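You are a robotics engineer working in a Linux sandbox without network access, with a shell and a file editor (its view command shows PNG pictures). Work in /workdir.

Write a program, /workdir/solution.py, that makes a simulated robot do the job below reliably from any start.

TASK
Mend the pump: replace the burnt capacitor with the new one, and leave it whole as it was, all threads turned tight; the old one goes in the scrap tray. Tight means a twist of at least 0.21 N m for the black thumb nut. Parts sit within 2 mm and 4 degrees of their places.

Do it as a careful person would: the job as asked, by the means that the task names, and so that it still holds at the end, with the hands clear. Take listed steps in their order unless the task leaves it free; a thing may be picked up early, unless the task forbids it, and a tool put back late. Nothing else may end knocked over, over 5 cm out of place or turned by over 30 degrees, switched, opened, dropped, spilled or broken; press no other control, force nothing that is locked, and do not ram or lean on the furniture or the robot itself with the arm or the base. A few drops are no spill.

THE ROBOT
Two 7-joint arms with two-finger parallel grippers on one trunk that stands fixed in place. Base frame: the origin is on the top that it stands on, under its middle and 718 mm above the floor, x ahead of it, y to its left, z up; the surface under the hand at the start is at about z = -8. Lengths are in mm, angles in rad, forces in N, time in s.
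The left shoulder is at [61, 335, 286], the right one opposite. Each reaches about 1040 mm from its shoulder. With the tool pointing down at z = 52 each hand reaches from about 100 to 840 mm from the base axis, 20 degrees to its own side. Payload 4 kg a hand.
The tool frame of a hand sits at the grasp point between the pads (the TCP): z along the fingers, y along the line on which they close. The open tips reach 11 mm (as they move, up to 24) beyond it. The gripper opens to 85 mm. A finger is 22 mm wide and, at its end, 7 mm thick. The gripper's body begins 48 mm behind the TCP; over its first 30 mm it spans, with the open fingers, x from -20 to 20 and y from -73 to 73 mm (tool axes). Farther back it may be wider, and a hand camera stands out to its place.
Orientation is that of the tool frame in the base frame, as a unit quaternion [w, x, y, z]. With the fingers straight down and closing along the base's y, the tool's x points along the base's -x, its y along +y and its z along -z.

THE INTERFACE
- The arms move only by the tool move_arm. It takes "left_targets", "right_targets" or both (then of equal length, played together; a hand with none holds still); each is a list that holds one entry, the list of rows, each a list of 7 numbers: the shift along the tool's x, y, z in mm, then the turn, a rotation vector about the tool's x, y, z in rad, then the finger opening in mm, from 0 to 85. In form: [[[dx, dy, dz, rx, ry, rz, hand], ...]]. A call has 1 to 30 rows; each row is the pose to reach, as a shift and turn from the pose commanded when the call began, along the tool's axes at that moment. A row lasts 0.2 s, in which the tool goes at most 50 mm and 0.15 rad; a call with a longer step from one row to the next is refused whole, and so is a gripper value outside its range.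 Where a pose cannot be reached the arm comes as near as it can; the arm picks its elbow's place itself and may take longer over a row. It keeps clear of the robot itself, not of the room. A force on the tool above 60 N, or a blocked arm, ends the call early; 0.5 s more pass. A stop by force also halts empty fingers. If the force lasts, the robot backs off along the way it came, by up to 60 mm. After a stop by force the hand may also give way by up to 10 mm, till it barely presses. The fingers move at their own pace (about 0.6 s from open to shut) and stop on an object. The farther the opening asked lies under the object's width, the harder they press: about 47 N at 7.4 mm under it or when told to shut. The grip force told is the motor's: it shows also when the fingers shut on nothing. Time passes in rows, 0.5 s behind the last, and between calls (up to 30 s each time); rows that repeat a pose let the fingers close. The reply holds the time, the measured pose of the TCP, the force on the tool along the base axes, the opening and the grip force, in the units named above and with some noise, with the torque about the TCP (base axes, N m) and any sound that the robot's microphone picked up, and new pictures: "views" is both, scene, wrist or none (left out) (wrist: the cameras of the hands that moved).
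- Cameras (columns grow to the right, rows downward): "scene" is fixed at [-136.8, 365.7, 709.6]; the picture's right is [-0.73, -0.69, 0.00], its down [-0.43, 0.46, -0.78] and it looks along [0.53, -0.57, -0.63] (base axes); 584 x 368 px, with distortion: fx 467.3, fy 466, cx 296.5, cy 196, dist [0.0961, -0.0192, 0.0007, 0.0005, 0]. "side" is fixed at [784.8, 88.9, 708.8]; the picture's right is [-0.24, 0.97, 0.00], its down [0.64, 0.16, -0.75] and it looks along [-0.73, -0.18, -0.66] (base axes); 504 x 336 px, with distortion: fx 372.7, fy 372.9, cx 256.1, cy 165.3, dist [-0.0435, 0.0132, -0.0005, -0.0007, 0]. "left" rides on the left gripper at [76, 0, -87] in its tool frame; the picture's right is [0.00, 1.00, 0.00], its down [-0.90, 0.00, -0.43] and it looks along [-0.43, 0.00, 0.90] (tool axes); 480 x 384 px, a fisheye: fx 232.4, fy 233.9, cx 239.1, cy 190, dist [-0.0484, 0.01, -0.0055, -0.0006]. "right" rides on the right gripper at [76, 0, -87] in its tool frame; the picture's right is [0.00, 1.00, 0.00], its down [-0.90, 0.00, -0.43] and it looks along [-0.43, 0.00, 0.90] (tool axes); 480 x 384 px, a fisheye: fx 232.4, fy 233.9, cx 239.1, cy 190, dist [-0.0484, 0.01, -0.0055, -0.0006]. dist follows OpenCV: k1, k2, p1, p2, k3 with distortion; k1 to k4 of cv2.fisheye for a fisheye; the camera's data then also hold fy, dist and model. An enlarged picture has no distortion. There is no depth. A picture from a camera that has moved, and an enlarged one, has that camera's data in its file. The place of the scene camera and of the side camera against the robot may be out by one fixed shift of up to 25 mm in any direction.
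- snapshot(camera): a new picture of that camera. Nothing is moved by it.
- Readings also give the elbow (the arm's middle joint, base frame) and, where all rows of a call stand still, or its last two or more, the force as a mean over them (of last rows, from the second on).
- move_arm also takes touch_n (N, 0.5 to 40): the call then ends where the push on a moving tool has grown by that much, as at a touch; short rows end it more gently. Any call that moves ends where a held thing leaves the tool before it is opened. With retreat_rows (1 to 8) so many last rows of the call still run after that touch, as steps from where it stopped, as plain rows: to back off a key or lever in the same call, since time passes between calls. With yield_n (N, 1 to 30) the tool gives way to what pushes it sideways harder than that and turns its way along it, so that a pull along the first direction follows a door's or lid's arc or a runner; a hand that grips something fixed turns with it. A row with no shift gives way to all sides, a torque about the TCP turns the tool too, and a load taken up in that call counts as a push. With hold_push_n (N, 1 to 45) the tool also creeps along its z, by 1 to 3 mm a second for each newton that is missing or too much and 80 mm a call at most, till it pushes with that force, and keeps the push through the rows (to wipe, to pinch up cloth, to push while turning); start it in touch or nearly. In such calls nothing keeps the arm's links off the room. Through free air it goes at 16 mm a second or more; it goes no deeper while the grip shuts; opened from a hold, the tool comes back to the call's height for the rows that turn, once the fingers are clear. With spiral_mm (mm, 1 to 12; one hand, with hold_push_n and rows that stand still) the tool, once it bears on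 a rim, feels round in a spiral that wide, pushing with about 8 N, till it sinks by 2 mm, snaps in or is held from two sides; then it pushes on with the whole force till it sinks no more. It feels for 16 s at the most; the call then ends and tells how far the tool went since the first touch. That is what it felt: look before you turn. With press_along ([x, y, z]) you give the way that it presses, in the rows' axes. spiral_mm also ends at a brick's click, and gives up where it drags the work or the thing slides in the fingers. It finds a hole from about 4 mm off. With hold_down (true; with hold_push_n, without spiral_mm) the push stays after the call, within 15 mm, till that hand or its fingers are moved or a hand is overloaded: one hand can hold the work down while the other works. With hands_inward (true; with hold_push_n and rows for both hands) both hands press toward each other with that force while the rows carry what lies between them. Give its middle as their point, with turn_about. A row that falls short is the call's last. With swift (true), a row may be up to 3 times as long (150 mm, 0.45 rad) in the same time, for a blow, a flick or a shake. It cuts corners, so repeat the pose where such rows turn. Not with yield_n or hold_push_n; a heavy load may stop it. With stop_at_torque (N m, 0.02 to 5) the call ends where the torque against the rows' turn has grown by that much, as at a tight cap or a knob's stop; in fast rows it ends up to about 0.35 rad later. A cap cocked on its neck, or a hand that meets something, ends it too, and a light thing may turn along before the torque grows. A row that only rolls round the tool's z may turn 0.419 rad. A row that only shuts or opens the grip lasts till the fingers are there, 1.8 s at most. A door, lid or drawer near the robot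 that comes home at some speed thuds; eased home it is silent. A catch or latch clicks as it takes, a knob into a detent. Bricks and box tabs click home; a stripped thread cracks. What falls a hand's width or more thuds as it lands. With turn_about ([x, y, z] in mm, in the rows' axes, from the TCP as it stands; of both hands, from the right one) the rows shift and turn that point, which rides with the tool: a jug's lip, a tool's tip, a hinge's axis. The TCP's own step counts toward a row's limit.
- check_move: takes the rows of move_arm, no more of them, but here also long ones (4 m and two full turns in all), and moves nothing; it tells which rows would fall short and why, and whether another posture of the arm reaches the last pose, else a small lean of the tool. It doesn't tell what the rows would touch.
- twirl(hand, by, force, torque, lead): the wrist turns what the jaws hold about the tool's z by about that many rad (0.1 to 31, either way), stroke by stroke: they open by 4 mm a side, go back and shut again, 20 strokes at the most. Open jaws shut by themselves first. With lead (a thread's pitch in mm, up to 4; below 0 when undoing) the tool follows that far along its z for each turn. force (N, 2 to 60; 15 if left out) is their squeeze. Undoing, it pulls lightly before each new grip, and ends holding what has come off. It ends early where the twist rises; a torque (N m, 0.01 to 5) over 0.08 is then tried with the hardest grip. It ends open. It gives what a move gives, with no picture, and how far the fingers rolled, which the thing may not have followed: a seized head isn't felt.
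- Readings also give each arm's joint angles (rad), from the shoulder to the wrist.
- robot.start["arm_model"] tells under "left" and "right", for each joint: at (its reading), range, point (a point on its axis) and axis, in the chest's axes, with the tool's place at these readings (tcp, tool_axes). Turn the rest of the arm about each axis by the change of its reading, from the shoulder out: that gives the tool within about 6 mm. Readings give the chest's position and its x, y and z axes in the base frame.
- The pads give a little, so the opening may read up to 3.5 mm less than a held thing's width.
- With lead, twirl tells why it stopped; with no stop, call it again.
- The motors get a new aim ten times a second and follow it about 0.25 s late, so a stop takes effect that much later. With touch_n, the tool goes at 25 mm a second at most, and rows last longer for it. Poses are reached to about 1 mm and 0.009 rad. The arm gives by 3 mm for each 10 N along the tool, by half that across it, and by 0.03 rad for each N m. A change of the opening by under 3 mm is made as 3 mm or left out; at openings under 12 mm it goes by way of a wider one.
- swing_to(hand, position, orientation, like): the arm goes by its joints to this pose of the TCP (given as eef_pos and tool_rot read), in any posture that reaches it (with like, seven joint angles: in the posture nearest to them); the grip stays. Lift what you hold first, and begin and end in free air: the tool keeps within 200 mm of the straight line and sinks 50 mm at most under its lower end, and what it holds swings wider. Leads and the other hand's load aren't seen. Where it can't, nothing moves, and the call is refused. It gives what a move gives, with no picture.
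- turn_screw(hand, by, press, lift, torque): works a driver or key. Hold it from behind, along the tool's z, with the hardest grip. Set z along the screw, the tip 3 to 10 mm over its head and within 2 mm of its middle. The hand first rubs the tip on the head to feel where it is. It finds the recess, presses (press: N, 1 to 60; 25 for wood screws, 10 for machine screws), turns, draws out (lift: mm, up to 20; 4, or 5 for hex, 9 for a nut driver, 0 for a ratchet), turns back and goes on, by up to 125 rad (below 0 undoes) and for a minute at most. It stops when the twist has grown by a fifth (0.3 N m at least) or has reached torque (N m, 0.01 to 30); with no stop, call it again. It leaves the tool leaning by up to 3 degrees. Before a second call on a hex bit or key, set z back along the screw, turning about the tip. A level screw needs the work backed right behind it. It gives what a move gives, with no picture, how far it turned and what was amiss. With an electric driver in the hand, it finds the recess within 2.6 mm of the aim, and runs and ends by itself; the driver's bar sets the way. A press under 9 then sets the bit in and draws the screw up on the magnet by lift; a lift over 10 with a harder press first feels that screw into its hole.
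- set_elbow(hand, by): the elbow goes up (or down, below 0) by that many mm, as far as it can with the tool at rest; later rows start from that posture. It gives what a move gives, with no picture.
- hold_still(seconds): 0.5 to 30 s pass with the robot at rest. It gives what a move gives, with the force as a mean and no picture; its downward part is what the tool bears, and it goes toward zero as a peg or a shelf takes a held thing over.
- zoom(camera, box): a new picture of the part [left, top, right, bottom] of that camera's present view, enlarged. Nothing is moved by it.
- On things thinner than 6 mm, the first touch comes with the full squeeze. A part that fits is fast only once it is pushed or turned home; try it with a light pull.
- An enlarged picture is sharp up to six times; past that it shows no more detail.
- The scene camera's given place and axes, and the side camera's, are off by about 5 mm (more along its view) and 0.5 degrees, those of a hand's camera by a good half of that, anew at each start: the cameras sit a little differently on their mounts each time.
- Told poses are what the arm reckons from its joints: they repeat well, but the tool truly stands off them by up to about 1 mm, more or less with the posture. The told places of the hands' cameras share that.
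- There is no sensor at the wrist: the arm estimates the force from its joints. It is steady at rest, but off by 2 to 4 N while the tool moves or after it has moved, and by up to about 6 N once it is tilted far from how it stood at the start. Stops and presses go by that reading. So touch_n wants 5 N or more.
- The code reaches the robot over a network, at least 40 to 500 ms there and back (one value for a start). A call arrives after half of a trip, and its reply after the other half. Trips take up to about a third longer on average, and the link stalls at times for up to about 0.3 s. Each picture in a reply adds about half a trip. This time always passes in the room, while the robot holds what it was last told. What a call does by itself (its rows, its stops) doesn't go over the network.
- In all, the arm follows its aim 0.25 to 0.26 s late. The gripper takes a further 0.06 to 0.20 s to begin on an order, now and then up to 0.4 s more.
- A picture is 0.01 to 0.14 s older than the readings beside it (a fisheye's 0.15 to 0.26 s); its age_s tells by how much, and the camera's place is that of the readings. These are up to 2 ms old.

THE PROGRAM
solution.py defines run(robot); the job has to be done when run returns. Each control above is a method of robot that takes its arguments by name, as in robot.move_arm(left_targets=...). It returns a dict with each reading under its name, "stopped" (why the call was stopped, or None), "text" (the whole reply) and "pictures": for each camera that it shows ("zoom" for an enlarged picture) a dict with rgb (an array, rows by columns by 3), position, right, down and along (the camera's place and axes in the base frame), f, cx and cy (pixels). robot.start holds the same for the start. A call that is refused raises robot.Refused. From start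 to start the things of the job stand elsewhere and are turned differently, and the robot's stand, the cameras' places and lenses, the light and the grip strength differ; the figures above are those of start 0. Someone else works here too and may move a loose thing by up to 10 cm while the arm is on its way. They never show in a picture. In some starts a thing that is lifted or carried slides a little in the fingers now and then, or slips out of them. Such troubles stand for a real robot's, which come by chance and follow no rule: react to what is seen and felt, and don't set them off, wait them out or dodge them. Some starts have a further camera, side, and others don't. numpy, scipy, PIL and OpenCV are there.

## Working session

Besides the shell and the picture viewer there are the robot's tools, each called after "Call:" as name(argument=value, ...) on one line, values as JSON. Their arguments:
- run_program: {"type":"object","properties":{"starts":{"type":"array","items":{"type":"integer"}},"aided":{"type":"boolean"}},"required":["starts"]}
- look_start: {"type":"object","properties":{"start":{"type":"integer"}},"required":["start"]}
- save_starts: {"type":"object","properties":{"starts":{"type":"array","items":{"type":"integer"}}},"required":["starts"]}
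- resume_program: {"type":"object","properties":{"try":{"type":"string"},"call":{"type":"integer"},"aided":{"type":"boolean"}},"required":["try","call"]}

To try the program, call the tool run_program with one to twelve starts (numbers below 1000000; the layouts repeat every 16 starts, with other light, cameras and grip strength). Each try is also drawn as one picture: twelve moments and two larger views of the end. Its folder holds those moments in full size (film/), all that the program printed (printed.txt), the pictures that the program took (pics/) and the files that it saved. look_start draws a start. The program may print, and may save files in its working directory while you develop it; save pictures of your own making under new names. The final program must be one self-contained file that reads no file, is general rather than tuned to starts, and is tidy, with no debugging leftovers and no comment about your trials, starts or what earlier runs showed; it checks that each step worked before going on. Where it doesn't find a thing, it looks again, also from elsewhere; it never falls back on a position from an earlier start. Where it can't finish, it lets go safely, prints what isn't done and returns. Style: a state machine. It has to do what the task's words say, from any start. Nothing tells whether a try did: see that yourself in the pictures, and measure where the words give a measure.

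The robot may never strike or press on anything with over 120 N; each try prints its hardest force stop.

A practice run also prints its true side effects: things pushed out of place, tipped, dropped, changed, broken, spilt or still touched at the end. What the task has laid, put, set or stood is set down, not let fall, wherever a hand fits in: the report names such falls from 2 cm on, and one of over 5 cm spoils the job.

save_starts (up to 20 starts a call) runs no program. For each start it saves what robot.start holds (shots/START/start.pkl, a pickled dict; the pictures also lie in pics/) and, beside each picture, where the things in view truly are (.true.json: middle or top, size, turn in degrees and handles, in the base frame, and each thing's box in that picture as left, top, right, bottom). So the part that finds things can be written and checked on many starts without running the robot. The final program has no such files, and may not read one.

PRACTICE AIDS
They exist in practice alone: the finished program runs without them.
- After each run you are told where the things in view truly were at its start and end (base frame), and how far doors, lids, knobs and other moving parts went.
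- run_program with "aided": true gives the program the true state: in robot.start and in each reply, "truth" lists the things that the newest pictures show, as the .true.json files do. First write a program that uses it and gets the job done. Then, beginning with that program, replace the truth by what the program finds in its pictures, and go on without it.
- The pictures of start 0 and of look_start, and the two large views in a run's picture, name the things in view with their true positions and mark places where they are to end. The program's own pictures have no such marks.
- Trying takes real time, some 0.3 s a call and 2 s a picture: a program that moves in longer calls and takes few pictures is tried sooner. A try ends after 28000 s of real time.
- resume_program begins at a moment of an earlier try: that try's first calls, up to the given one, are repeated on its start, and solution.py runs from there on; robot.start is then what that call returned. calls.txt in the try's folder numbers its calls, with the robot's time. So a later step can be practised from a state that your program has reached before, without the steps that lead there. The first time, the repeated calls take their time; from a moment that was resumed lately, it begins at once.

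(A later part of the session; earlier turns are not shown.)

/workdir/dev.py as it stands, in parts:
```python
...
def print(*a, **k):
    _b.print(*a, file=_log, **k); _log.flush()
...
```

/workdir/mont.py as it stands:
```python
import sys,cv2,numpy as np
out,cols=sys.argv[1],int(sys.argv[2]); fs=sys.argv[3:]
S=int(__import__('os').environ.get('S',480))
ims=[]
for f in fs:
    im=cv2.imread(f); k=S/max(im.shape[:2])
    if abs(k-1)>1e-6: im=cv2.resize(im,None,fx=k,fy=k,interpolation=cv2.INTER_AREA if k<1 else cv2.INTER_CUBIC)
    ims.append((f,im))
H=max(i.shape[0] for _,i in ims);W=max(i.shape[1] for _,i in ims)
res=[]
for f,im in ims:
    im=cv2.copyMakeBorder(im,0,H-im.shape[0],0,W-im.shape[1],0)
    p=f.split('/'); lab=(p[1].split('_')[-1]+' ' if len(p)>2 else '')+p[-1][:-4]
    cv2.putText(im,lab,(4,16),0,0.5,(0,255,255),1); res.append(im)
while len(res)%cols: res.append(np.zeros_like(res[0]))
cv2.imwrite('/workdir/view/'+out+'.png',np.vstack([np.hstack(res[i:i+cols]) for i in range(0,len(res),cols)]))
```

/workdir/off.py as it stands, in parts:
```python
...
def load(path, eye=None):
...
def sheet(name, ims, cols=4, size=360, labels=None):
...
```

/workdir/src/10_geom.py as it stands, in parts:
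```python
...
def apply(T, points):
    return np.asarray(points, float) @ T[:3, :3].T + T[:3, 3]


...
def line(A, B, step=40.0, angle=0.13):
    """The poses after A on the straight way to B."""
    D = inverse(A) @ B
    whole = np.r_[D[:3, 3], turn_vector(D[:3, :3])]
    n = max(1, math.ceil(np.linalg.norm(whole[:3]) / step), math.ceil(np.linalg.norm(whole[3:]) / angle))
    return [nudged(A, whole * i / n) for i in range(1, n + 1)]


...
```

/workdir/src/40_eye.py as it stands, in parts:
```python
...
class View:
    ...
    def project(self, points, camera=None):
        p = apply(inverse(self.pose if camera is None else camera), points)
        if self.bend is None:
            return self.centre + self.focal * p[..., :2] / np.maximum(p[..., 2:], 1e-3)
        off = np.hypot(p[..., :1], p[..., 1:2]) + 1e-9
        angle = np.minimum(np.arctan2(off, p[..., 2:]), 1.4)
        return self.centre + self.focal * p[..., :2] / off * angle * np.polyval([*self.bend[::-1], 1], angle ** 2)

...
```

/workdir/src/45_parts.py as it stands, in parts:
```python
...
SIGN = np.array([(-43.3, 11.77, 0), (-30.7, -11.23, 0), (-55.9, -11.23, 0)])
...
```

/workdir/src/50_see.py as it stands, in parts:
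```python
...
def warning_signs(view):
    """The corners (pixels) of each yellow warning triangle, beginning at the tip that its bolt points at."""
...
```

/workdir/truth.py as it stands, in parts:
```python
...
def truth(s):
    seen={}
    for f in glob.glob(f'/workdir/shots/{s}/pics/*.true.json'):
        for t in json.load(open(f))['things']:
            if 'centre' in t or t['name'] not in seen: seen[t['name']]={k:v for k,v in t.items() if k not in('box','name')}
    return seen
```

Call:
resume_program(try="011_start13", call=95, aided=true)

```text
start 13: the program ran to its end; ended at 745 s after 186 calls; force stops 0; side effects: burnt capacitor is still touched; picture: runs/012_start13/film.png
truly, at the start (base frame, mm): blue water pump middle [234.0, 30.0, 95.0], turned -110.0 degrees; grey terminal cover middle [239.0, 42.0, 150.0], turned -110.0 degrees; new capacitor middle [207.0, 297.0, 13.0], turned 86.0 degrees; black thumb nut middle [231.0, 20.0, 190.0], turned -110.0 degrees; scrap tray top [288.0, -216.0, 3.0], turned -97.0 degrees; water pump leaflet middle [476.0, 34.0, 125.0], turned -84.0 degrees; scrap tray middle [288.0, -216.0, 12.0], turned -97.0 degrees
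truly, at the end (base frame, mm): blue water pump middle [235.0, 30.0, 95.0], turned -109.0 degrees; grey terminal cover middle [165.0, -220.0, 30.0], turned 180.0 degrees; new capacitor middle [207.0, 297.0, 13.0], turned 86.0 degrees; black thumb nut middle [112.0, -130.0, 7.0], turned 36.0 degrees; burnt capacitor middle [247.0, 59.0, 218.0], turned -110.0 degrees; scrap tray top [288.0, -216.0, 3.0], turned -97.0 degrees; water pump leaflet middle [476.0, 34.0, 125.0], turned -84.0 degrees; spares block middle [202.0, 224.0, 9.0], turned -97.0 degrees; scrap tray middle [288.0, -216.0, 12.0], turned -97.0 degrees
```

```bash
cd /workdir && grep -E "PULL|PECK|PUSH|settle|heard" runs/012_start13/log.txt | sed -e 's/.*heard/          heard/' | cut -c1-120
```

```text
PULL 1.2 [-0.03 -0.09  0.  ] [ 0.   1.  -3.7]
PULL 2.4 [ 0.06 -0.13  0.  ] [ 0.3  0.8 -7.1]
PULL 3.5999999999999996 [ 0.06 -0.13  0.  ] [  0.7   0.  -13.5]
PULL 4.8 [ 0.06 -0.13  0.  ] [  0.8   0.3 -16.9]
PULL 6.0 [-0.13 -0.06 -1.  ] [  0.4   0.5 -18.4]
PULL 7.199999999999999 [-0.04 -0.1  -2.5 ] [  0.4   0.2 -18.3]
PULL 8.4 [-0.14 -0.38 -3.2 ] [  0.3  -0.1 -18.6]
          heard: pop
PULL 9.6 [ -0.1    0.34 -10.1 ] [-0.9  0.5 -1.7]
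PULL 10.799999999999999 [  0.14   0.14 -10.9 ] [-1.3  0.7 -2.2]
PULL 12.0 [ -0.05  -0.11 -11.8 ] [-1.6  0.9 -1.8]
PULL 13.2 [  0.13  -0.18 -13.6 ] [-2.   0.9 -1.9]
PULL 14.399999999999999 [  0.16  -0.08 -14.5 ] [-1.9  1.2 -2. ]
PULL 15.6 [ -0.09  -0.21 -15.4 ] [-1.2  1.2 -2. ]
PULL 16.8 [  0.07  -0.05 -16.9 ] [-1.3  1.  -2.2]
PULL 18.0 [  0.19  -0.31 -17.9 ] [-1.3  1.4 -2.1]
   settle [-0.83 -1.1   0.2 ] [0. 0. 0.]
   settle [ 0.26 -0.12 -0.6 ] [0. 0. 0.]
   settle [-0.12  0.02  0.2 ] [0. 0. 0.]
PECK 0 0 [-0.07  0.12 -7.5 ] [-1.5  0.2 -2.9] True
   PUSH 6 [ 0.12  0.37 -7.5 ] [-4.2  0.1 -0.9]
   PUSH 8 [ 0.06  0.5  -7.5 ] [-5.   0.9  3.8]
   PUSH 10 [ 0.    0.63 -6.3 ] [-5.   0.9  6. ]
   PUSH 12 [-0.06  0.44 -5.6 ] [-5.7  1.4  9.2]
   PUSH 14 [-0.06  0.44 -5.1 ] [-6.   2.4 11.9]
   PUSH 16 [ 0.01  0.63 -4.2 ] [-6.4  2.8 16.3]
   PUSH 18 [-0.05  0.76 -3.6 ] [-6.7  3.4 19.1]
          heard: snap
   PUSH 20 [-0.08  0.66 -0.9 ] [-6.2  3.3 17.9]
   PUSH 22 [-0.11  0.57  0.2 ] [-6.6  3.6 20.5]
          heard: pop
   settle [-0.1   0.26 -0.3 ] [-0.09 -0.07  0.  ]
   settle [ 0.3 -0.1 -0.5] [-0.09 -0.07  0.  ]
   settle [-0.14  0.17  0.6 ] [ 0.22  0.29 -0.  ]
   settle [-0.43 -0.37 -0.6 ] [-0.09 -0.07  0.  ]
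PECK 0.5 0 [ 0.21  0.02 -8.2 ] [-0.5  1.8  0. ] True
   PUSH 6 [ 0.49 -0.08 -8.2 ] [-0.1  0.   2.4]
   PUSH 8 [ 0.32 -0.55 -7.3 ] [0.2 1.5 5. ]
   PUSH 10 [ 0.39 -0.36 -5.9 ] [-0.1  1.2  6.3]
   PUSH 12 [ 0.56 -0.21 -5.3 ] [-0.8  1.4  9.7]
   PUSH 14 [ 0.4  -0.05 -4.8 ] [-1.4  2.7 12.9]
   settle [ 0.25 -0.36 -0.2 ] [-0.03 -0.16  0.  ]
   settle [ 0.16 -0.01  0.1 ] [ 0.24  0.45 -0.09]
PECK -0.5 0 [-0.13  0.25 -8.3 ] [-1.5  1.4 -0.3] True
   PUSH 6 [-0.14 -0.07 -8.3 ] [-0.9  4.   2.6]
   PUSH 8 [-0.17 -0.16 -8.  ] [-1.   4.7  6.7]
   PUSH 10 [-0.17 -0.16 -5.9 ] [-2.2  4.4  8. ]
   PUSH 12 [-0.43 -0.28 -5.4 ] [-0.8  5.2 10.6]
   PUSH 14 [-0.36 -0.09 -4.7 ] [-2.4  5.1 13.3]
   settle [-0.17 -0.32 -0.  ] [-0.09 -0.07 -0.09]
   settle [-0.29 -0.06 -0.1 ] [-0.16  0.03 -0.09]
   settle [-0.21 -0.41 -0.2 ] [ 0.36 -0.31 -0.  ]
   settle [0.67 0.55 0.1 ] [-0.09 -0.07  0.  ]
PECK 1 0 [  1.74   0.74 -10.5 ] [-1.4  0.7 -1.5] True
   PUSH 6 [  0.7   0.8 -10.5] [-3.1  2.2  8. ]
   PUSH 8 [  0.79   0.76 -10.5 ] [-3.1  2.3 12.2]
   PUSH 10 [  0.63   0.92 -10.5 ] [-4.1  4.2 17.5]
   PUSH 12 [  0.73   0.89 -10.5 ] [-4.3  4.  21.9]
   PUSH 14 [  0.73   0.89 -10.5 ] [-4.9  4.9 26.4]
   settle [-0.63 -0.08  0.4 ] [ 0.24  0.45 -0.09]
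   settle [-0.01 -0.41 -0.6 ] [-0.28 -0.2   0.  ]
   settle [0.38 0.09 0.1 ] [ 0.03  0.16 -0.  ]
   settle [-0.09  0.26 -0.3 ] [ 0.03  0.16 -0.  ]
PECK -1 0 [-1.12  0.17 -7.4 ] [-1.8 -0.1 -1.5] True
   PUSH 6 [-0.17 -0.16 -7.5 ] [-0.6  2.5 -0.2]
   PUSH 8 [-0.17 -0.16 -7.5 ] [-1.5  3.   4.5]
   PUSH 10 [-0.2   0.06 -6.3 ] [-2.1  3.3  6.4]
   PUSH 12 [-0.2   0.06 -5.8 ] [-2.6  4.   9. ]
   PUSH 14 [-0.26  0.19 -5.  ] [-3.1  4.7 12.4]
   settle [-0.45  0.06 -0.8 ] [-0.31 -0.36  0.07]
   settle [ 0.08 -0.23 -0.1 ] [-0.09 -0.07  0.07]
   settle [-0.07 -0.07  0.5 ] [-0.09 -0.07  0.07]
PECK 0 0.5 [-0.45  0.25 -8.2 ] [-0.4  0.3  0.9] True
   PUSH 6 [-0.69  1.08 -8.  ] [-3.4 -1.7  4.6]
   PUSH 8 [-0.91  0.74 -7.1 ] [-3.3 -1.2  7.6]
   PUSH 10 [-0.88  0.83 -6.  ] [-3.1 -0.2  8. ]
   PUSH 12 [-0.72  0.67 -5.5 ] [-3.6 -0.6 11.5]
   PUSH 14 [-0.69  0.77 -4.4 ] [-4.   0.3 15.1]
   settle [ 0.58  0.38 -0.6 ] [ 0.28  0.2  -0.09]
   settle [0.29 0.16 0.3 ] [ 0.04 -0.25 -0.09]
   settle [-0.22 -0.08  0.3 ] [-0.39  0.15  0.32]
   settle [ 0.12 -0.31 -0.4 ] [ 0.28  0.2  -0.09]
PECK 0 -0.5 [-0.16  0.15 -5.7 ] [-1.2 -0.3 -0.5] True
   PUSH 6 [-0.3  -0.54 -5.5 ] [ 2.6 -1.2 -6.3]
   PUSH 8 [-0.43 -0.28 -5.6 ] [ 1.1  0.3 -1. ]
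   PUSH 10 [-0.33 -0.32 -5.5 ] [ 0.9 -0.2  3.4]
   PUSH 12 [-0.52 -0.25 -5.5 ] [-0.1  2.5  8.9]
   PUSH 14 [-0.21 -0.57 -5.  ] [-0.4  1.8 11.8]
   settle [ 0.27 -0.8   0.1 ] [ 0.09  0.07 -0.25]
   settle [-0.1  -0.35 -0.3 ] [-0.09 -0.07  0.16]
   settle [ 0.    0.25 -0.3 ] [-0.09 -0.07  0.16]
   settle [ 0.07  0.12 -0.2 ] [-0.09 -0.07 -0.25]
PECK 0 1 [ -0.15   1.41 -10.6 ] [-2.7  0.   0.5] True
   PUSH 6 [-0.44  0.57 -8.3 ] [-3.7  0.8  6.1]
   PUSH 8 [-0.38  0.44 -7.9 ] [-4.6  0.9  9.5]
   PUSH 10 [-0.38  0.44 -5.9 ] [-4.7  0.7  7.6]
   PUSH 12 [-0.53  0.61 -5.4 ] [-5.4  2.7 12.2]
   PUSH 14 [-0.41  0.35 -5.  ] [-5.5  2.8 15.1]
   settle [ 0.3  -0.51 -0.2 ] [0.37 0.26 0.16]
   settle [-0.36  0.04  0.1 ] [-0.09 -0.07  0.16]
   settle [0.32 0.44 0.2 ] [ 0.07 -0.09 -0.25]
   settle [-0.01 -0.19  0.2 ] [-0.41 -0.01  0.  ]
PECK 0 -1 [-0.22 -0.89 -6.6 ] [ 0.1 -0.5 -2.5] True
   PUSH 6 [-0.22 -0.89 -6.6 ] [ 0.  -0.1 -4.1]
   PUSH 8 [-0.28 -0.76 -6.6 ] [-0.7  0.9  1.6]
   PUSH 10 [-0.34 -0.63 -6.1 ] [-1.2  1.3  5. ]
   PUSH 12 [-0.24 -0.35 -5.7 ] [-1.2  2.   7.2]
   PUSH 14 [-0.33 -0.32 -5.3 ] [-1.4  2.6 10.7]
   settle [ 0.25  0.17 -0.4 ] [ 0.44  0.17 -0.  ]
   settle [-0.09 -0.77 -0.4 ] [-0.23  0.12  0.  ]
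   settle [0.2  0.61 0.2 ] [ 0.13 -0.19  0.  ]
   settle [-0.18 -0.74  0.1 ] [-0.32  0.06  0.  ]
PECK 1.6 0 [ 0.86 -0.53 -7.9 ] [-1.  -0.2 -0.4] True
   PUSH 6 [ 0.71 -0.06 -7.9 ] [-3.4 -1.1  1.7]
   PUSH 8 [ 0.71 -0.06 -7.9 ] [-4.1 -0.4  6.3]
   PUSH 10 [ 0.84 -0.31 -5.9 ] [-3.2 -0.6  6.9]
   PUSH 12 [ 0.84 -0.31 -5.5 ] [-3.8  0.1 10.3]
   PUSH 14 [ 0.88  0.1  -4.7 ] [-4.4  0.6 14.4]
   settle [0.53 0.52 0.1 ] [ 0.24  0.45 -0.  ]
   settle [-0.12 -0.41 -0.2 ] [ 0.29 -0.22 -0.  ]
   settle [0.66 0.59 0.1 ] [-0.16  0.03  0.  ]
   settle [-0.15 -0.19  0.2 ] [-0.07  0.09 -0.  ]
PECK 0 1.6 [ -0.39   1.61 -10.5 ] [-0.3  2.7 -1.1] True
   PUSH 6 [ -0.43   1.2  -10.4 ] [-0.2  5.2  5.5]
   PUSH 8 [ -0.47   1.1  -10.4 ] [-0.1  5.9 10.7]
   PUSH 10 [ -0.47   1.1  -10.4 ] [-0.7  6.9 15.4]
   PUSH 12 [ -0.43   1.2  -10.3 ] [-1.4  8.1 20. ]
   PUSH 14 [ -0.43   1.2  -10.3 ] [-1.9  9.1 24.7]
   settle [-0.2  -0.23  0.3 ] [-0.07  0.09 -0.  ]
   settle [ 0.18 -0.37  0.  ] [ 0.09  0.07 -0.  ]
   settle [-0.28  0.12 -0.2 ] [-0.07  0.09 -0.  ]
   settle [ 0.04  0.43 -0.1 ] [ 0.04 -0.25 -0.09]
PECK -1.6 0 [ -1.34   0.46 -10.4 ] [-0.7  1.7 -1.2] True
   PUSH 6 [ -1.43   0.49 -10.4 ] [-1.5  3.1  5.7]
   PUSH 8 [ -1.43   0.49 -10.4 ] [-2.1  4.2 10.8]
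   PUSH 10 [ -1.4    0.59 -10.4 ] [-2.7  5.  15.4]
   PUSH 12 [ -1.49   0.62 -10.4 ] [-3.5  6.1 19.9]
   PUSH 14 [ -1.46   0.71 -10.4 ] [-3.8  7.2 24.7]
   settle [-0.35 -0.53 -0.1 ] [ 0.1  -0.35  0.  ]
   settle [ 0.95 -0.14  0.1 ] [-0.01  0.41 -0.  ]
   settle [-0.53  0.17 -0.6 ] [ 0.04 -0.25  0.  ]
   settle [-0.21 -0.15  0.6 ] [-0.41 -0.01  0.  ]
PECK 0 -1.6 [-0.19 -0.8  -7.1 ] [-0.4  1.3 -1.2] True
   PUSH 6 [-0.21 -0.57 -7.1 ] [ 1.6  1.  -2.4]
   PUSH 8 [-0.31 -0.54 -7.1 ] [1.2 1.7 2.4]
   PUSH 10 [-0.2  -0.26 -5.9 ] [0.5 2.2 6.8]
   PUSH 12 [-0.14 -0.38 -5.4 ] [0.4 2.5 8.9]
   PUSH 14 [-0.24 -0.35 -4.8 ] [-0.2  3.1 12.5]
   settle [-0.25 -0.47 -0.1 ] [ 0.35  0.1  -0.  ]
   settle [ 0.3  -0.13 -0.  ] [ 0.35  0.1  -0.  ]
   settle [-0.36  0.1   0.3 ] [-0.41 -0.01  0.  ]
   settle [ 0.13 -0.29 -0.5 ] [ 0.04 -0.25  0.  ]
PECK 2.4 0 [  2.67   0.09 -10.6 ] [-1.7  1.9 -1.7] True
   PUSH 6 [  2.29  -0.09 -10.6 ] [-3.2  3.   5.8]
   PUSH 8 [  2.36   0.1  -10.6 ] [-4.7  3.7 10.6]
   PUSH 10 [  2.42   0.28 -10.6 ] [-5.2  4.3 15.3]
   PUSH 12 [  2.26   0.13 -10.6 ] [-4.4  5.9 19.9]
   PUSH 14 [  2.36   0.41 -10.6 ] [-6.4  6.6 24.3]
   settle [ 0.03  0.11 -0.1 ] [-0.32  0.06  0.  ]
PECK 0 2.4 [ -0.25   2.62 -10.6 ] [-1.2  0.  -1.2] True
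   PUSH 6 [ -0.21   3.03 -10.6 ] [0.1 0.2 4.2]
   PUSH 8 [ -0.21   3.03 -10.6 ] [-0.4  1.2  9.1]
   PUSH 10 [ -0.21   3.03 -10.6 ] [-1.   2.2 13.9]
   PUSH 12 [ -0.3    3.06 -10.6 ] [-1.5  3.3 18.6]
   PUSH 14 [ -0.27   3.16 -10.6 ] [-1.9  4.1 23.2]
```

```bash
cd /workdir && cat > t/bd.py <<'EOF'
import sys; sys.path.insert(0, '/workdir')
from off import *
ims = []; labs = []
for s in (2, 13, 15, 5):
    fs = sorted(glob.glob(f'runs/011_start{s}/v*pull_old_zl.png')) + sorted(glob.glob(f'runs/011_start{s}/v*plug_in_zl.png'))
    for f in fs:
        v = load(f); P = v.places['pump']; k = v.size
        # ortho picture at board height, 0.125 mm / px
        g = np.mgrid[-80:30:0.2, -40:40:0.2].transpose(1, 2, 0)
        pts = apply(P, np.concatenate([g, np.full(g.shape[:2] + (1,), -57.8)], -1) * k)
        px = v.project(pts).astype(np.float32)
        o = cv2.remap(v.rgb[:, :, ::-1], px[..., 0], px[..., 1], cv2.INTER_LINEAR)
        for x in range(-80, 30, 10): cv2.line(o, (0, (x + 80) * 5), (12, (x + 80) * 5), (0, 255, 0), 1)
        for y in range(-40, 40, 10): cv2.line(o, ((y + 40) * 5, 0), ((y + 40) * 5, 12), (0, 255, 0), 1)
        cv2.drawMarker(o, (200, int((80 - 40.3) * 5)), (0, 0, 255), cv2.MARKER_CROSS, 10)
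        ims.append(o); labs.append(f'{s} ' + os.path.basename(f)[:12])
        print(f, v.rgb.shape, v.focal)
sheet('a', [ims[i] for i in (0, 1, 2, 5, 6, 7, 8, 11, 13, 17)], 5, 440, [labs[i] for i in (0, 1, 2, 5, 6, 7, 8, 11, 13, 17)])
EOF
python3 t/bd.py | head -3
```

```text
runs/011_start2/v097_pull_old_zl.png (480, 480, 3) [805.8 805.8]
runs/011_start2/v105_pull_old_zl.png (480, 480, 3) [929. 929.]
runs/011_start2/v163_plug_in_zl.png (480, 480, 3) [931.1 931.1]
```

View /workdir/view/a.png

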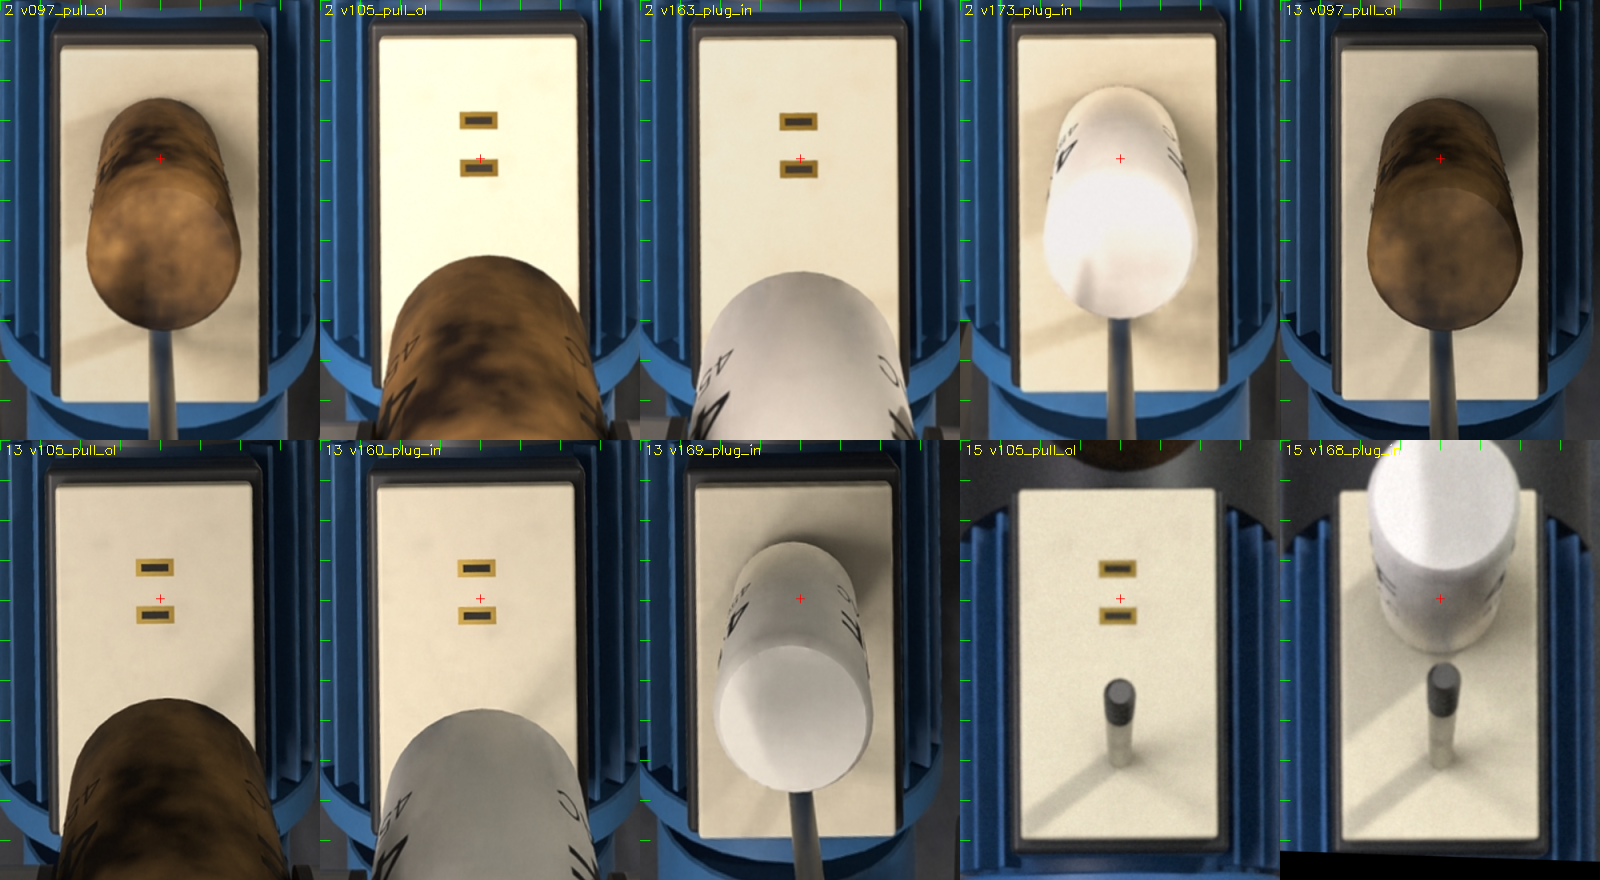

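```bash
cd /workdir/runs && S=400 python3 ../mont.py a 4 011_start2/v00{0,2,4,7}*png 011_start2/v01[0-6]*png 009_start1/s*png | head; ls 011_start2/v0[01]*png 009_start1/s*png 008_start4/s*png; cat 011_start2/log.txt | head -30 | cut -c1-150
```

```text
008_start4/s0left.png
008_start4/s0right.png
008_start4/s1left.png
008_start4/s1right.png
008_start4/s2left.png
008_start4/s2right.png
009_start1/s0left.png
009_start1/s0right.png
009_start1/s1left.png
009_start1/s1right.png
009_start1/s2left.png
009_start1/s2right.png
009_start1/s3left.png
009_start1/s3right.png
011_start2/v000_start_fl.png
011_start2/v000_start_fr.png
011_start2/v003_survey_fl.png
011_start2/v005_survey_fr.png
011_start2/v008_survey_fl.png
011_start2/v011_survey_fr.png
011_start2/v014_survey_fl.png
011_start2/v017_survey_fr.png
  #1 swing_to left n=0  t=2.5 p=[436.9, 145.0, 359.1] q=[0.42, 0.26, -0.04, 1.4, 0.0, 1.49, 2.68] F=[-0.3, 0.2, 0.4] M=[-0.05, 0.05, -0.06] w=85.1/0.0
  #2 move_arm left n=3  t=4.0 p=[339.8, 160.3, 419.8] q=[0.46, 0.03, -0.08, 1.47, 0.0, 1.64, 2.6] F=[0.6, -0.1, 0.5] M=[-0.07, -0.1, -0.08] w=85.1/0.1
  picture v003_survey_fl
  #4 move_arm right n=1  t=5.5 p=[340.3, -160.0, 419.9] q=[0.51, 0.04, -0.04, 1.46, 0.0, 1.65, 2.6] F=[-0.6, -0.8, -0.1] M=[0.14, 0.02, 0.03] w=85.1/0
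  picture v005_survey_fr
  #6 move_arm left n=13  t=9.4 p=[360.5, 159.6, 420.6] q=[0.48, 0.08, -0.03, 1.41, 0.0, 1.65, 1.05] F=[-0.5, 0.2, 0.7] M=[-0.16, -0.22, -0.1] w=85.1/0
  #7 move_arm left n=13  t=12.9 p=[379.5, 160.2, 420.0] q=[0.54, 0.11, 0.06, 1.38, -0.01, 1.65, -0.48] F=[-0.2, 0.1, 0.0] M=[-0.14, -0.06, -0.21] w=85
  picture v008_survey_fl
  #9 move_arm right n=13  t=16.8 p=[360.4, -159.9, 419.7] q=[0.53, 0.08, 0.02, 1.42, 0.0, 1.65, 1.05] F=[-1.4, -1.6, -0.6] M=[0.17, -0.25, 0.26] w=85.
  #10 move_arm right n=13  t=20.3 p=[380.0, -159.7, 419.8] q=[0.57, 0.12, 0.11, 1.37, -0.02, 1.66, -0.47] F=[-0.4, -0.7, -0.1] M=[0.17, -0.09, 0.09] w
  picture v011_survey_fr
  #12 move_arm left n=10  t=24.0 p=[380.1, 560.5, 419.6] q=[-1.09, 0.25, -0.63, 1.26, 0.14, 1.68, 1.68] F=[0.4, -0.6, 0.6] M=[0.2, -0.11, -0.19] w=85.
  #13 swing_to left n=0  t=26.6 p=[380.4, 559.4, 420.3] q=[-0.63, 0.2, -0.0, 1.28, -0.0, 1.67, 1.82] F=[-0.3, 0.1, -0.3] M=[-0.06, -0.17, -0.17] w=85.
  picture v014_survey_fl
  #15 move_arm right n=10  t=30.2 p=[380.0, -560.1, 421.0] q=[-1.04, 0.24, -0.56, 1.26, 0.13, 1.68, 1.7] F=[-0.3, -1.1, -0.3] M=[0.19, -0.08, -0.18] w
  #16 swing_to right n=0  t=32.8 p=[380.2, -559.8, 420.2] q=[-0.65, 0.2, -0.04, 1.28, 0.01, 1.67, 1.82] F=[1.0, -1.0, -1.3] M=[-0.03, 0.25, -0.11] w=8
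  picture v017_survey_fr
STATE measure Mon Jan  4 04:35:51 2027
  #18 move_arm right n=11  t=37.0 p=[464.0, -225.1, 318.1] q=[-0.08, 0.3, -0.46, 1.5, 0.14, 1.38, 2.0] F=[0.4, -1.3, -1.3] M=[0.14, -0.13, 0.26] w=85.
  #19 move_arm right n=10  t=39.8 p=[285.1, 16.6, 234.3] q=[0.47, 0.42, -0.74, 1.7, 0.31, 1.15, 2.09] F=[1.0, -0.8, 0.1] M=[0.1, 0.17, 0.06] w=85.1/0.
  #20 swing_to right n=0  t=43.3 p=[285.1, 17.2, 233.5] q=[0.96, 0.33, -0.04, 1.71, 0.01, 1.11, 2.39] F=[0.3, 0.5, -0.2] M=[-0.25, 0.08, -0.07] w=85.1
  picture v021_measure_zr
  #22 move_arm right n=7  t=46.0 p=[285.4, 17.7, 333.3] q=[1.05, 0.25, 0.07, 1.49, -0.02, 1.4, 1.62] F=[0.3, -0.9, -0.2] M=[-0.03, 0.13, -0.14] w=85.1
  picture v023_measure_zr
  #24 move_arm right n=7  t=48.7 p=[285.5, 17.4, 233.0] q=[1.16, 0.33, 0.22, 1.72, -0.08, 1.11, 0.87] F=[0.9, -0.7, -0.7] M=[0.06, 0.1, -0.08] w=85.1/
  picture v025_measure_zr
  #26 move_arm right n=6  t=51.2 p=[313.7, 9.3, 242.4] q=[0.86, 0.48, 0.26, 1.53, -0.44, 1.42, 0.81] F=[0.7, 0.9, -0.9] M=[-0.21, 0.04, 0.22] w=85.1/0
  picture v027_measure_zr
  #28 move_arm right n=10  t=54.4 p=[272.0, 42.8, 242.6] q=[1.63, 0.57, 0.61, 1.45, 0.02, 1.42, -0.57] F=[-0.5, -1.1, -0.7] M=[0.13, -0.05, 0.0] w=85.
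  #29 swing_to right n=0  t=57.2 p=[271.8, 42.9, 242.3] q=[1.25, 0.53, -0.0, 1.43, 0.28, 1.46, -0.84] F=[0.1, -1.0, -0.2] M=[0.12, 0.08, -0.1] w=85.1/[ WARN:0@0.018] global loadsave.cpp:275 findDecoder imread_('011_start2/v002*png'): can't open/read file: check file path/integrity
Traceback (most recent call last):
  File "/workdir/runs/../mont.py", line 6, in <module>
    im=cv2.imread(f); k=S/max(im.shape[:2])
                              ^^^^^^^^
AttributeError: 'NoneType' object has no attribute 'shape'
```

View /workdir/view/a.png

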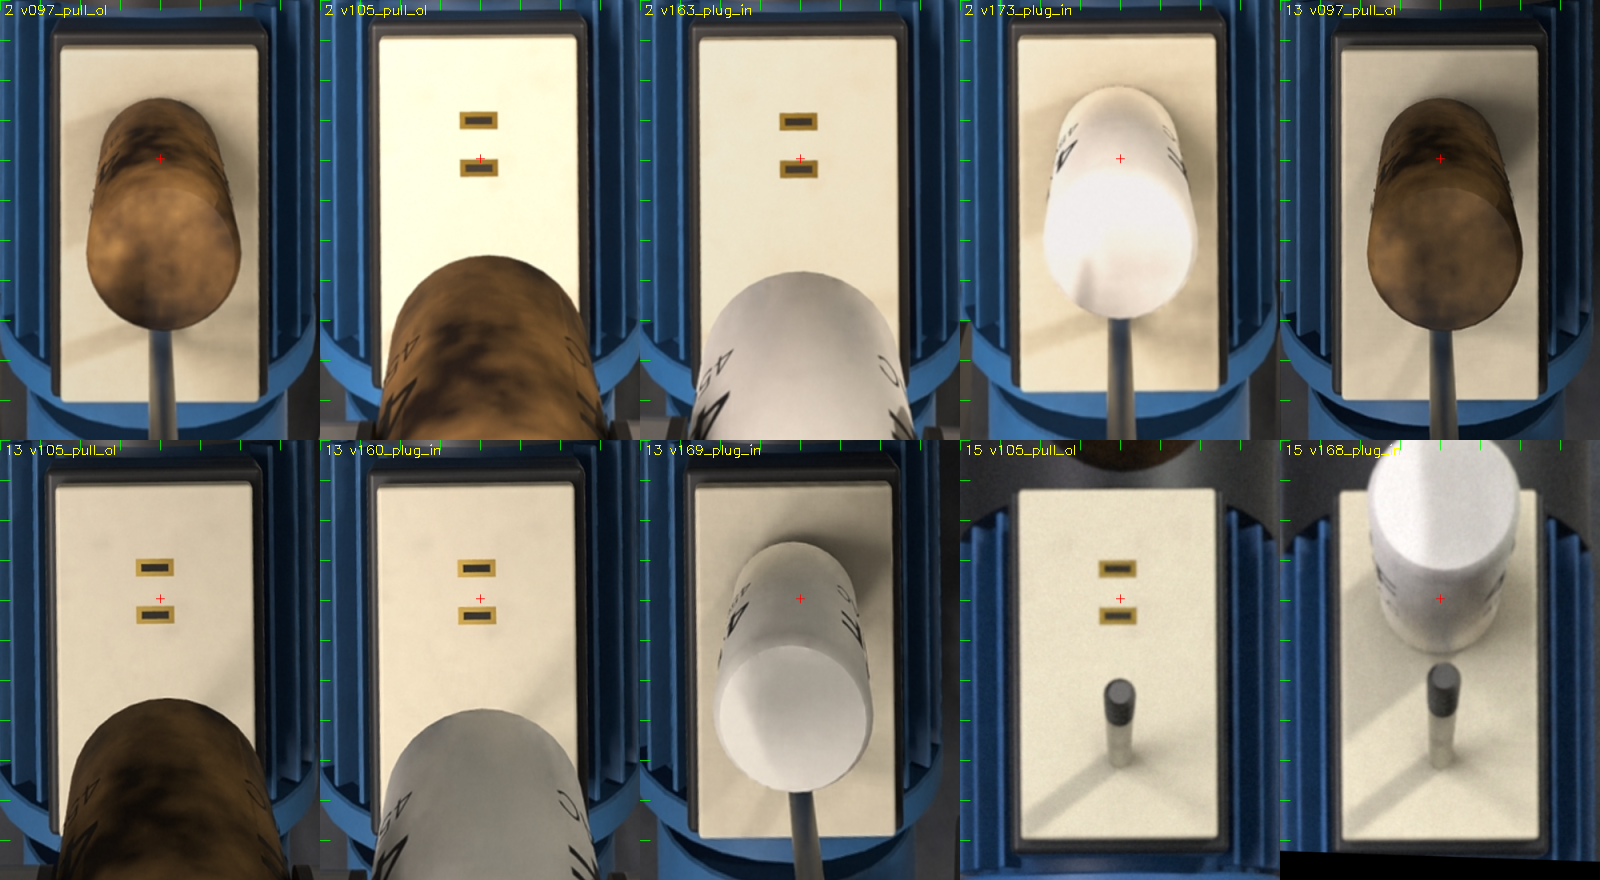

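```bash
cd /workdir/runs && S=400 python3 ../mont.py b 4 011_start2/v0[01]*_s*png 008_start4/s[012]*png 009_start1/s[03]*png; cd ..; cat truth.py | head -30; python3 - <<'EOF'
import json,glob
for s in range(16):
    d={}
    for f in glob.glob(f'/workdir/shots/{s}/pics/*.true.json'):
        t=json.load(open(f)); t=t['things'] if isinstance(t,dict) else t
        for a in t:
            if 'centre' in a: d[a['name']]=a
    print(s, *[f"{k.split()[-1][:5]}{[round(x) for x in d[k]['centre'][:2]]}{d[k].get('yaw',0):.0f}" if k in d else '-' for k in ('blue water pump','new capacitor','scrap tray','spares block','water pump leaflet')])
EOF
```

```text
import json,glob
def truth(s):
    seen={}
    for f in glob.glob(f'/workdir/shots/{s}/pics/*.true.json'):
        for t in json.load(open(f))['things']:
            if 'centre' in t or t['name'] not in seen: seen[t['name']]={k:v for k,v in t.items() if k not in('box','name')}
    return seen
0 pump[286, -41]-76 capac[275, 95]-91 tray[355, -207]-81 block[243, 149]-90 leafl[505, -13]-79
1 pump[223, 41]-84 capac[220, 168]-69 tray[247, -156]-52 block[206, 248]-54 leafl[461, 74]-81
2 pump[292, -14]-86 capac[265, 233]117 tray[191, -277]-100 block[317, 175]-77 leafl[467, -90]-103
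3 pump[125, -3]-104 capac[282, 221]134 tray[183, -240]-73 block[263, 165]-92 leafl[468, -89]-102
4 pump[204, 372]72 capac[16, 66]69 - - -
5 pump[153, -109]-68 capac[307, 75]-143 - block[275, 131]-88 leafl[474, -90]-85
6 pump[149, 31]-105 capac[373, 149]146 tray[243, -222]-73 block[277, 188]-112 leafl[453, -42]-100
7 pump[267, -32]-98 capac[245, 219]132 tray[286, -289]-58 block[210, 161]-99 leafl[477, -10]-80
8 pump[131, 16]87 capac[-9, -88]-93 - - -
9 pump[192, -43]-98 capac[289, 163]76 tray[254, -263]-104 - leafl[461, 10]-77
10 pump[259, 14]-108 capac[290, 211]-10 tray[260, -241]-85 block[239, 208]-98 leafl[471, -9]-91
11 pump[194, -153]-13 capac[303, 78]-19 - - leafl[483, -113]-77
12 pump[205, -75]-90 capac[155, 151]155 tray[298, -288]-52 - leafl[469, -48]-77
13 pump[234, 30]-110 capac[207, 297]86 tray[288, -216]-97 - leafl[476, 34]-84
14 pump[225, -174]-74 capac[340, 173]49 tray[226, -419]-73 - leafl[456, -208]-95
15 pump[264, -66]-79 capac[244, 141]-99 tray[283, -257]-73 - leafl[462, -7]-78
```

View /workdir/view/b.png

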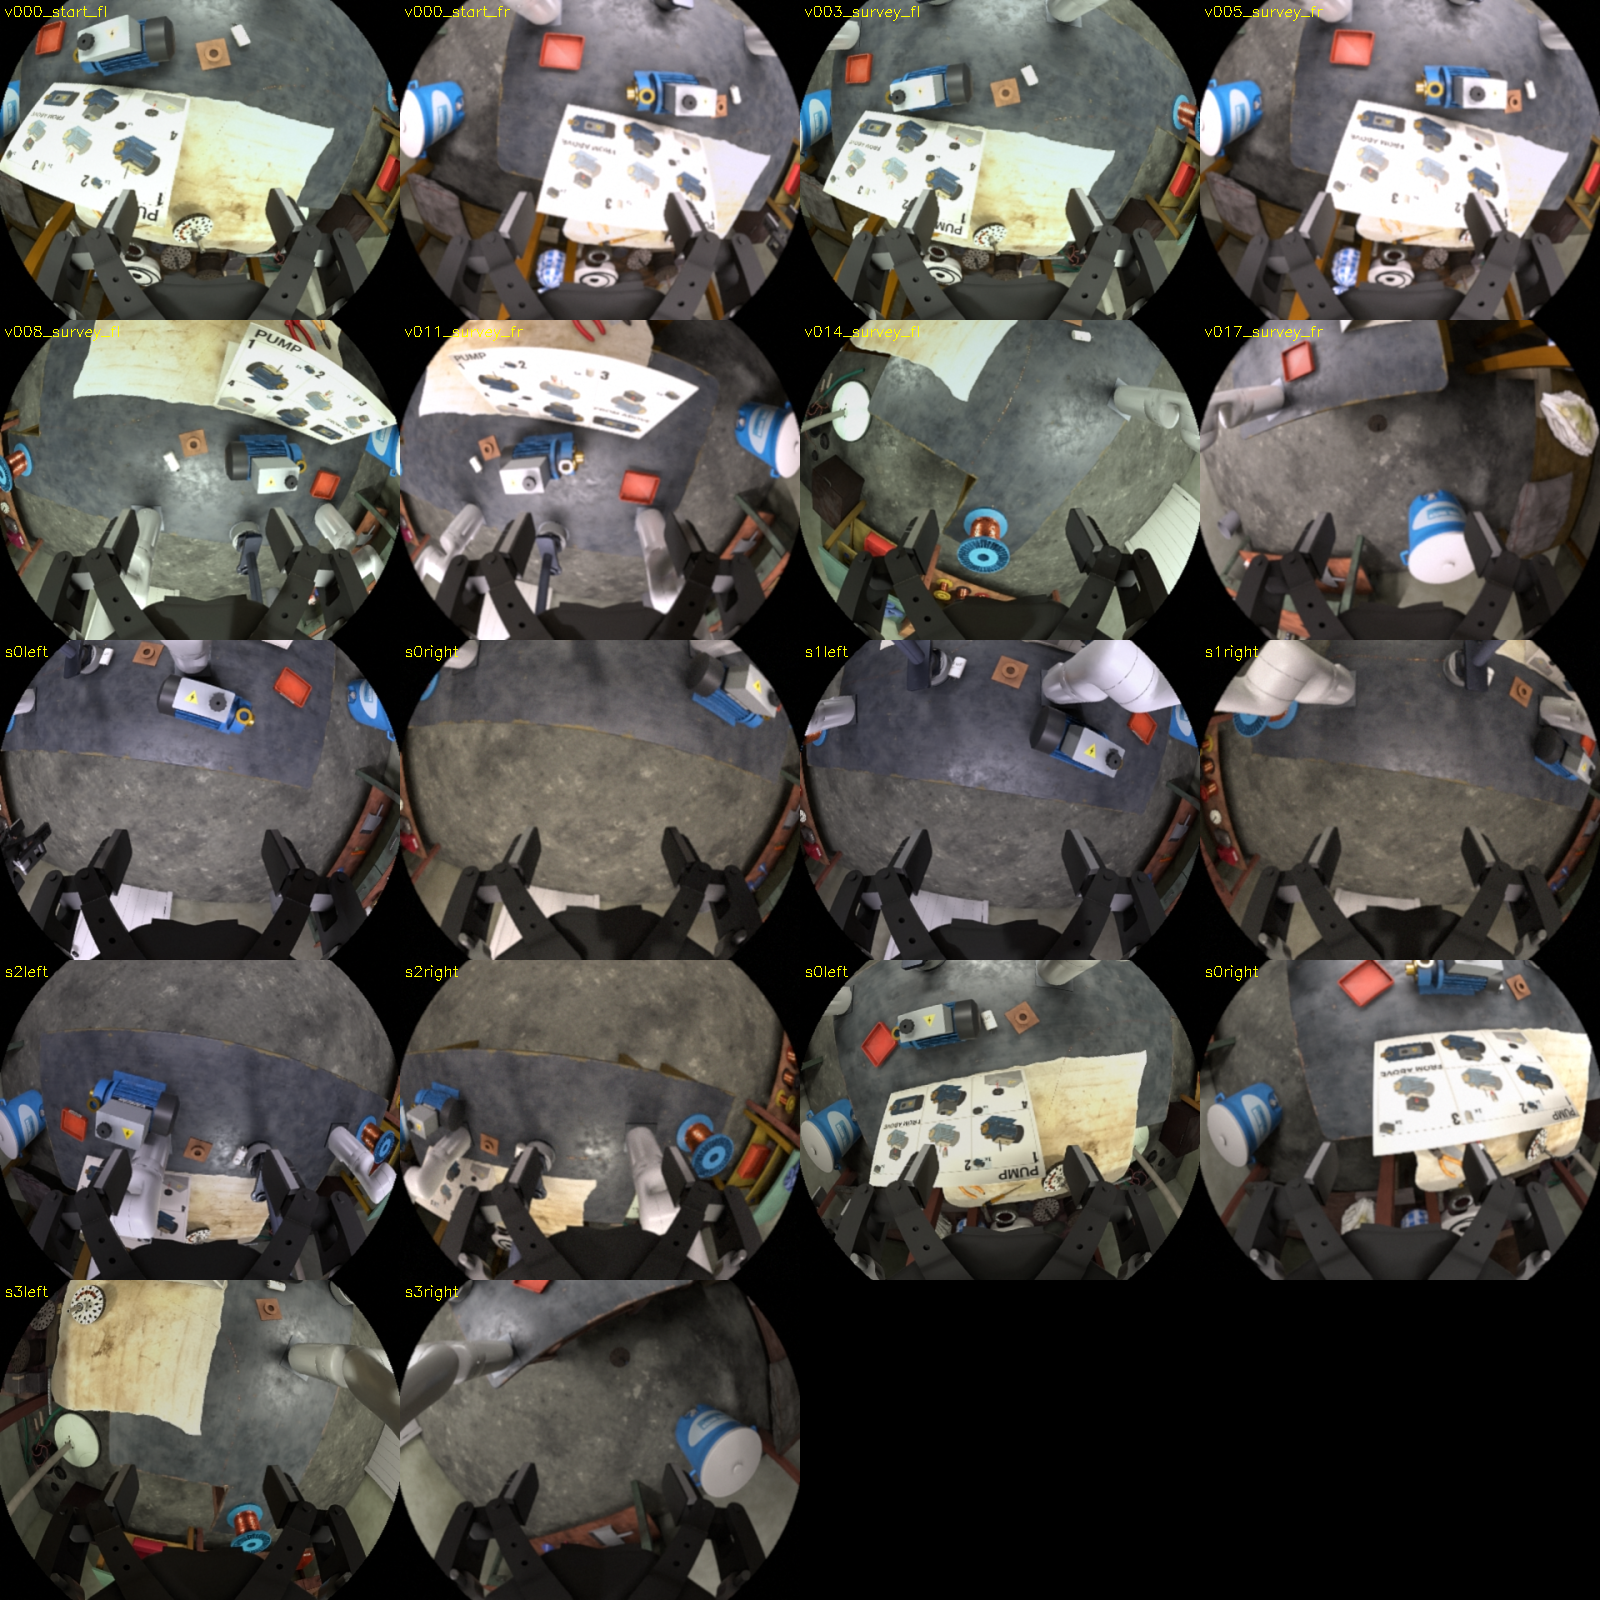

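```bash
cd /workdir/runs && S=320 python3 ../mont.py b 5 $(for s in 2 5 13 15; do ls 011_start$s/v*park_nut_zl.png; done) 011_start13/v191*png 011_start13/v199*png 011_start13/v081*png 011_start13/v107*png 011_start2/v108*png 011_start15/v179*png
```

```text
(no output)
```

View /workdir/view/b.png

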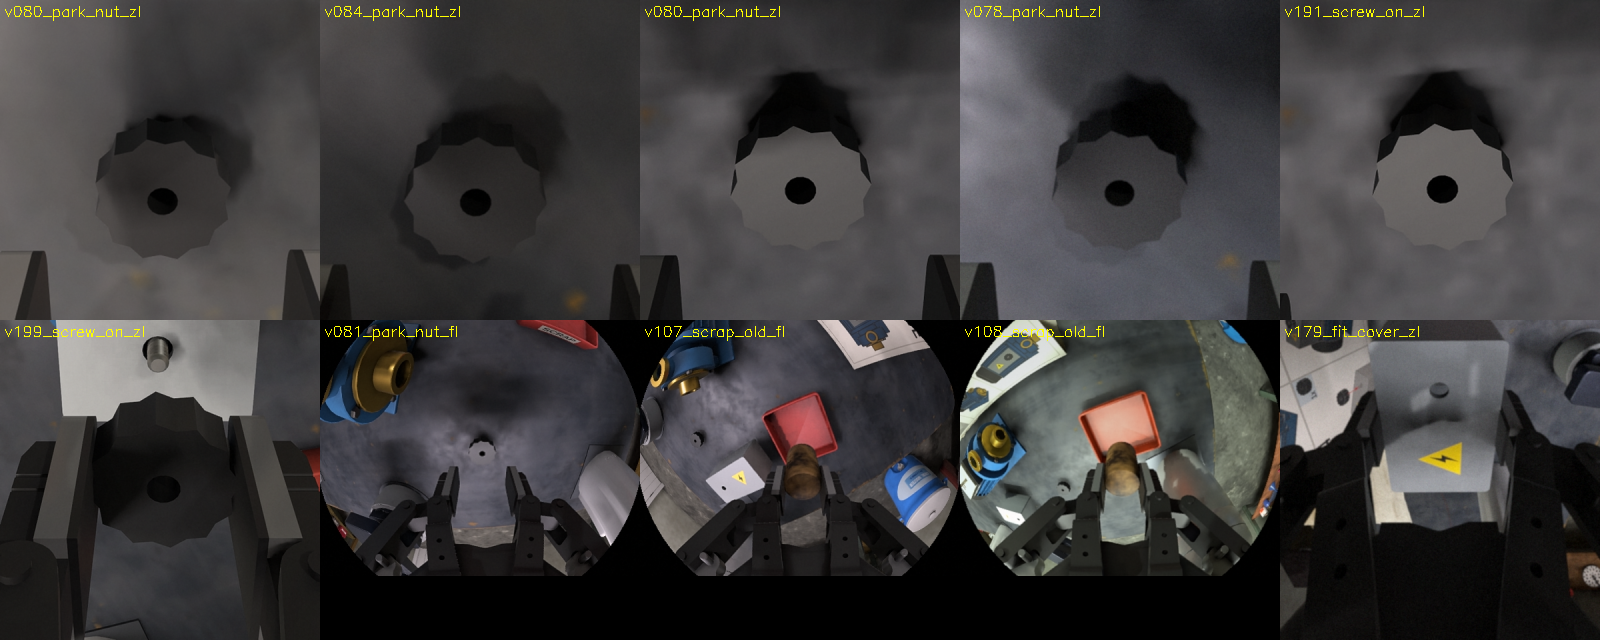

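```bash
cd /workdir && cat > t/a.py <<'EOF'
import sys; sys.path.insert(0, '/workdir')
from off import *
from truth import truth
for s in list(range(32)):
    t = truth(s)
    for f in glob.glob(f'runs/0*_start{s}/[sv]*.pkl'):
        d = pickle.load(open(f, 'rb')).get('truth') or {}
        if isinstance(d, list): d = {a['name']: a for a in d}
        for k, v in d.items():
            if 'centre' in v: t.setdefault(k, v)
    if s < 16 or s in (16, 17, 20, 24): print(s, *[(np.round(t[k]['centre']).astype(int).tolist(), np.round(t[k]['size']).astype(int).tolist(), round(t[k].get('yaw', 0))) if k in t else '-' for k in ('water pump leaflet', 'scrap tray', 'new capacitor')], t['blue water pump']['size'][0], t['blue water pump'].get('foot_top_z'))
v = load('runs/011_start15/v179_fit_cover_zl'); print(warning_signs(v), v.project(apply(v.tool @ v.grasp, SIGN * v.size)))
d = pickle.load(open('runs/008_start4/s0left.pkl', 'rb')); print(d.keys())
EOF
python3 t/a.py
```

```text
0 ([505, -13, 118], [394, 181, 249], -79) ([355, -207, 5], [97, 91, 24], -81) ([275, 95, 6], [28, 28, 56], -91) 211.0 [-8.0, 175.0]
1 ([461, 74, 121], [395, 181, 250], -81) ([247, -156, 7], [102, 92, 25], -52) ([220, 168, 9], [28, 28, 56], -69) 210.0 [-5.0, 176.0]
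2 ([467, -90, 125], [401, 184, 253], -103) ([191, -277, 11], [101, 89, 27], -100) ([265, 233, 11], [29, 29, 57], 117) 215.0 [-3.0, 183.0]
3 ([468, -89, 117], [388, 178, 245], -102) ([183, -240, 7], [94, 90, 26], -73) ([282, 221, 11], [30, 30, 59], 134) 222.0 [-6.0, 185.0]Traceback (most recent call last):
  File "/workdir/t/a.py", line 11, in <module>
    if s < 16 or s in (16, 17, 20, 24): print(s, *[(np.round(t[k]['centre']).astype(int).tolist(), np.round(t[k]['size']).astype(int).tolist(), round(t[k].get('yaw', 0))) if k in t else '-' for k in ('water pump leaflet', 'scrap tray', 'new capacitor')], t['blue water pump']['size'][0], t['blue water pump'].get('foot_top_z'))
                                                             ~~~~^^^^^^^^^^
KeyError: 'centre'
```

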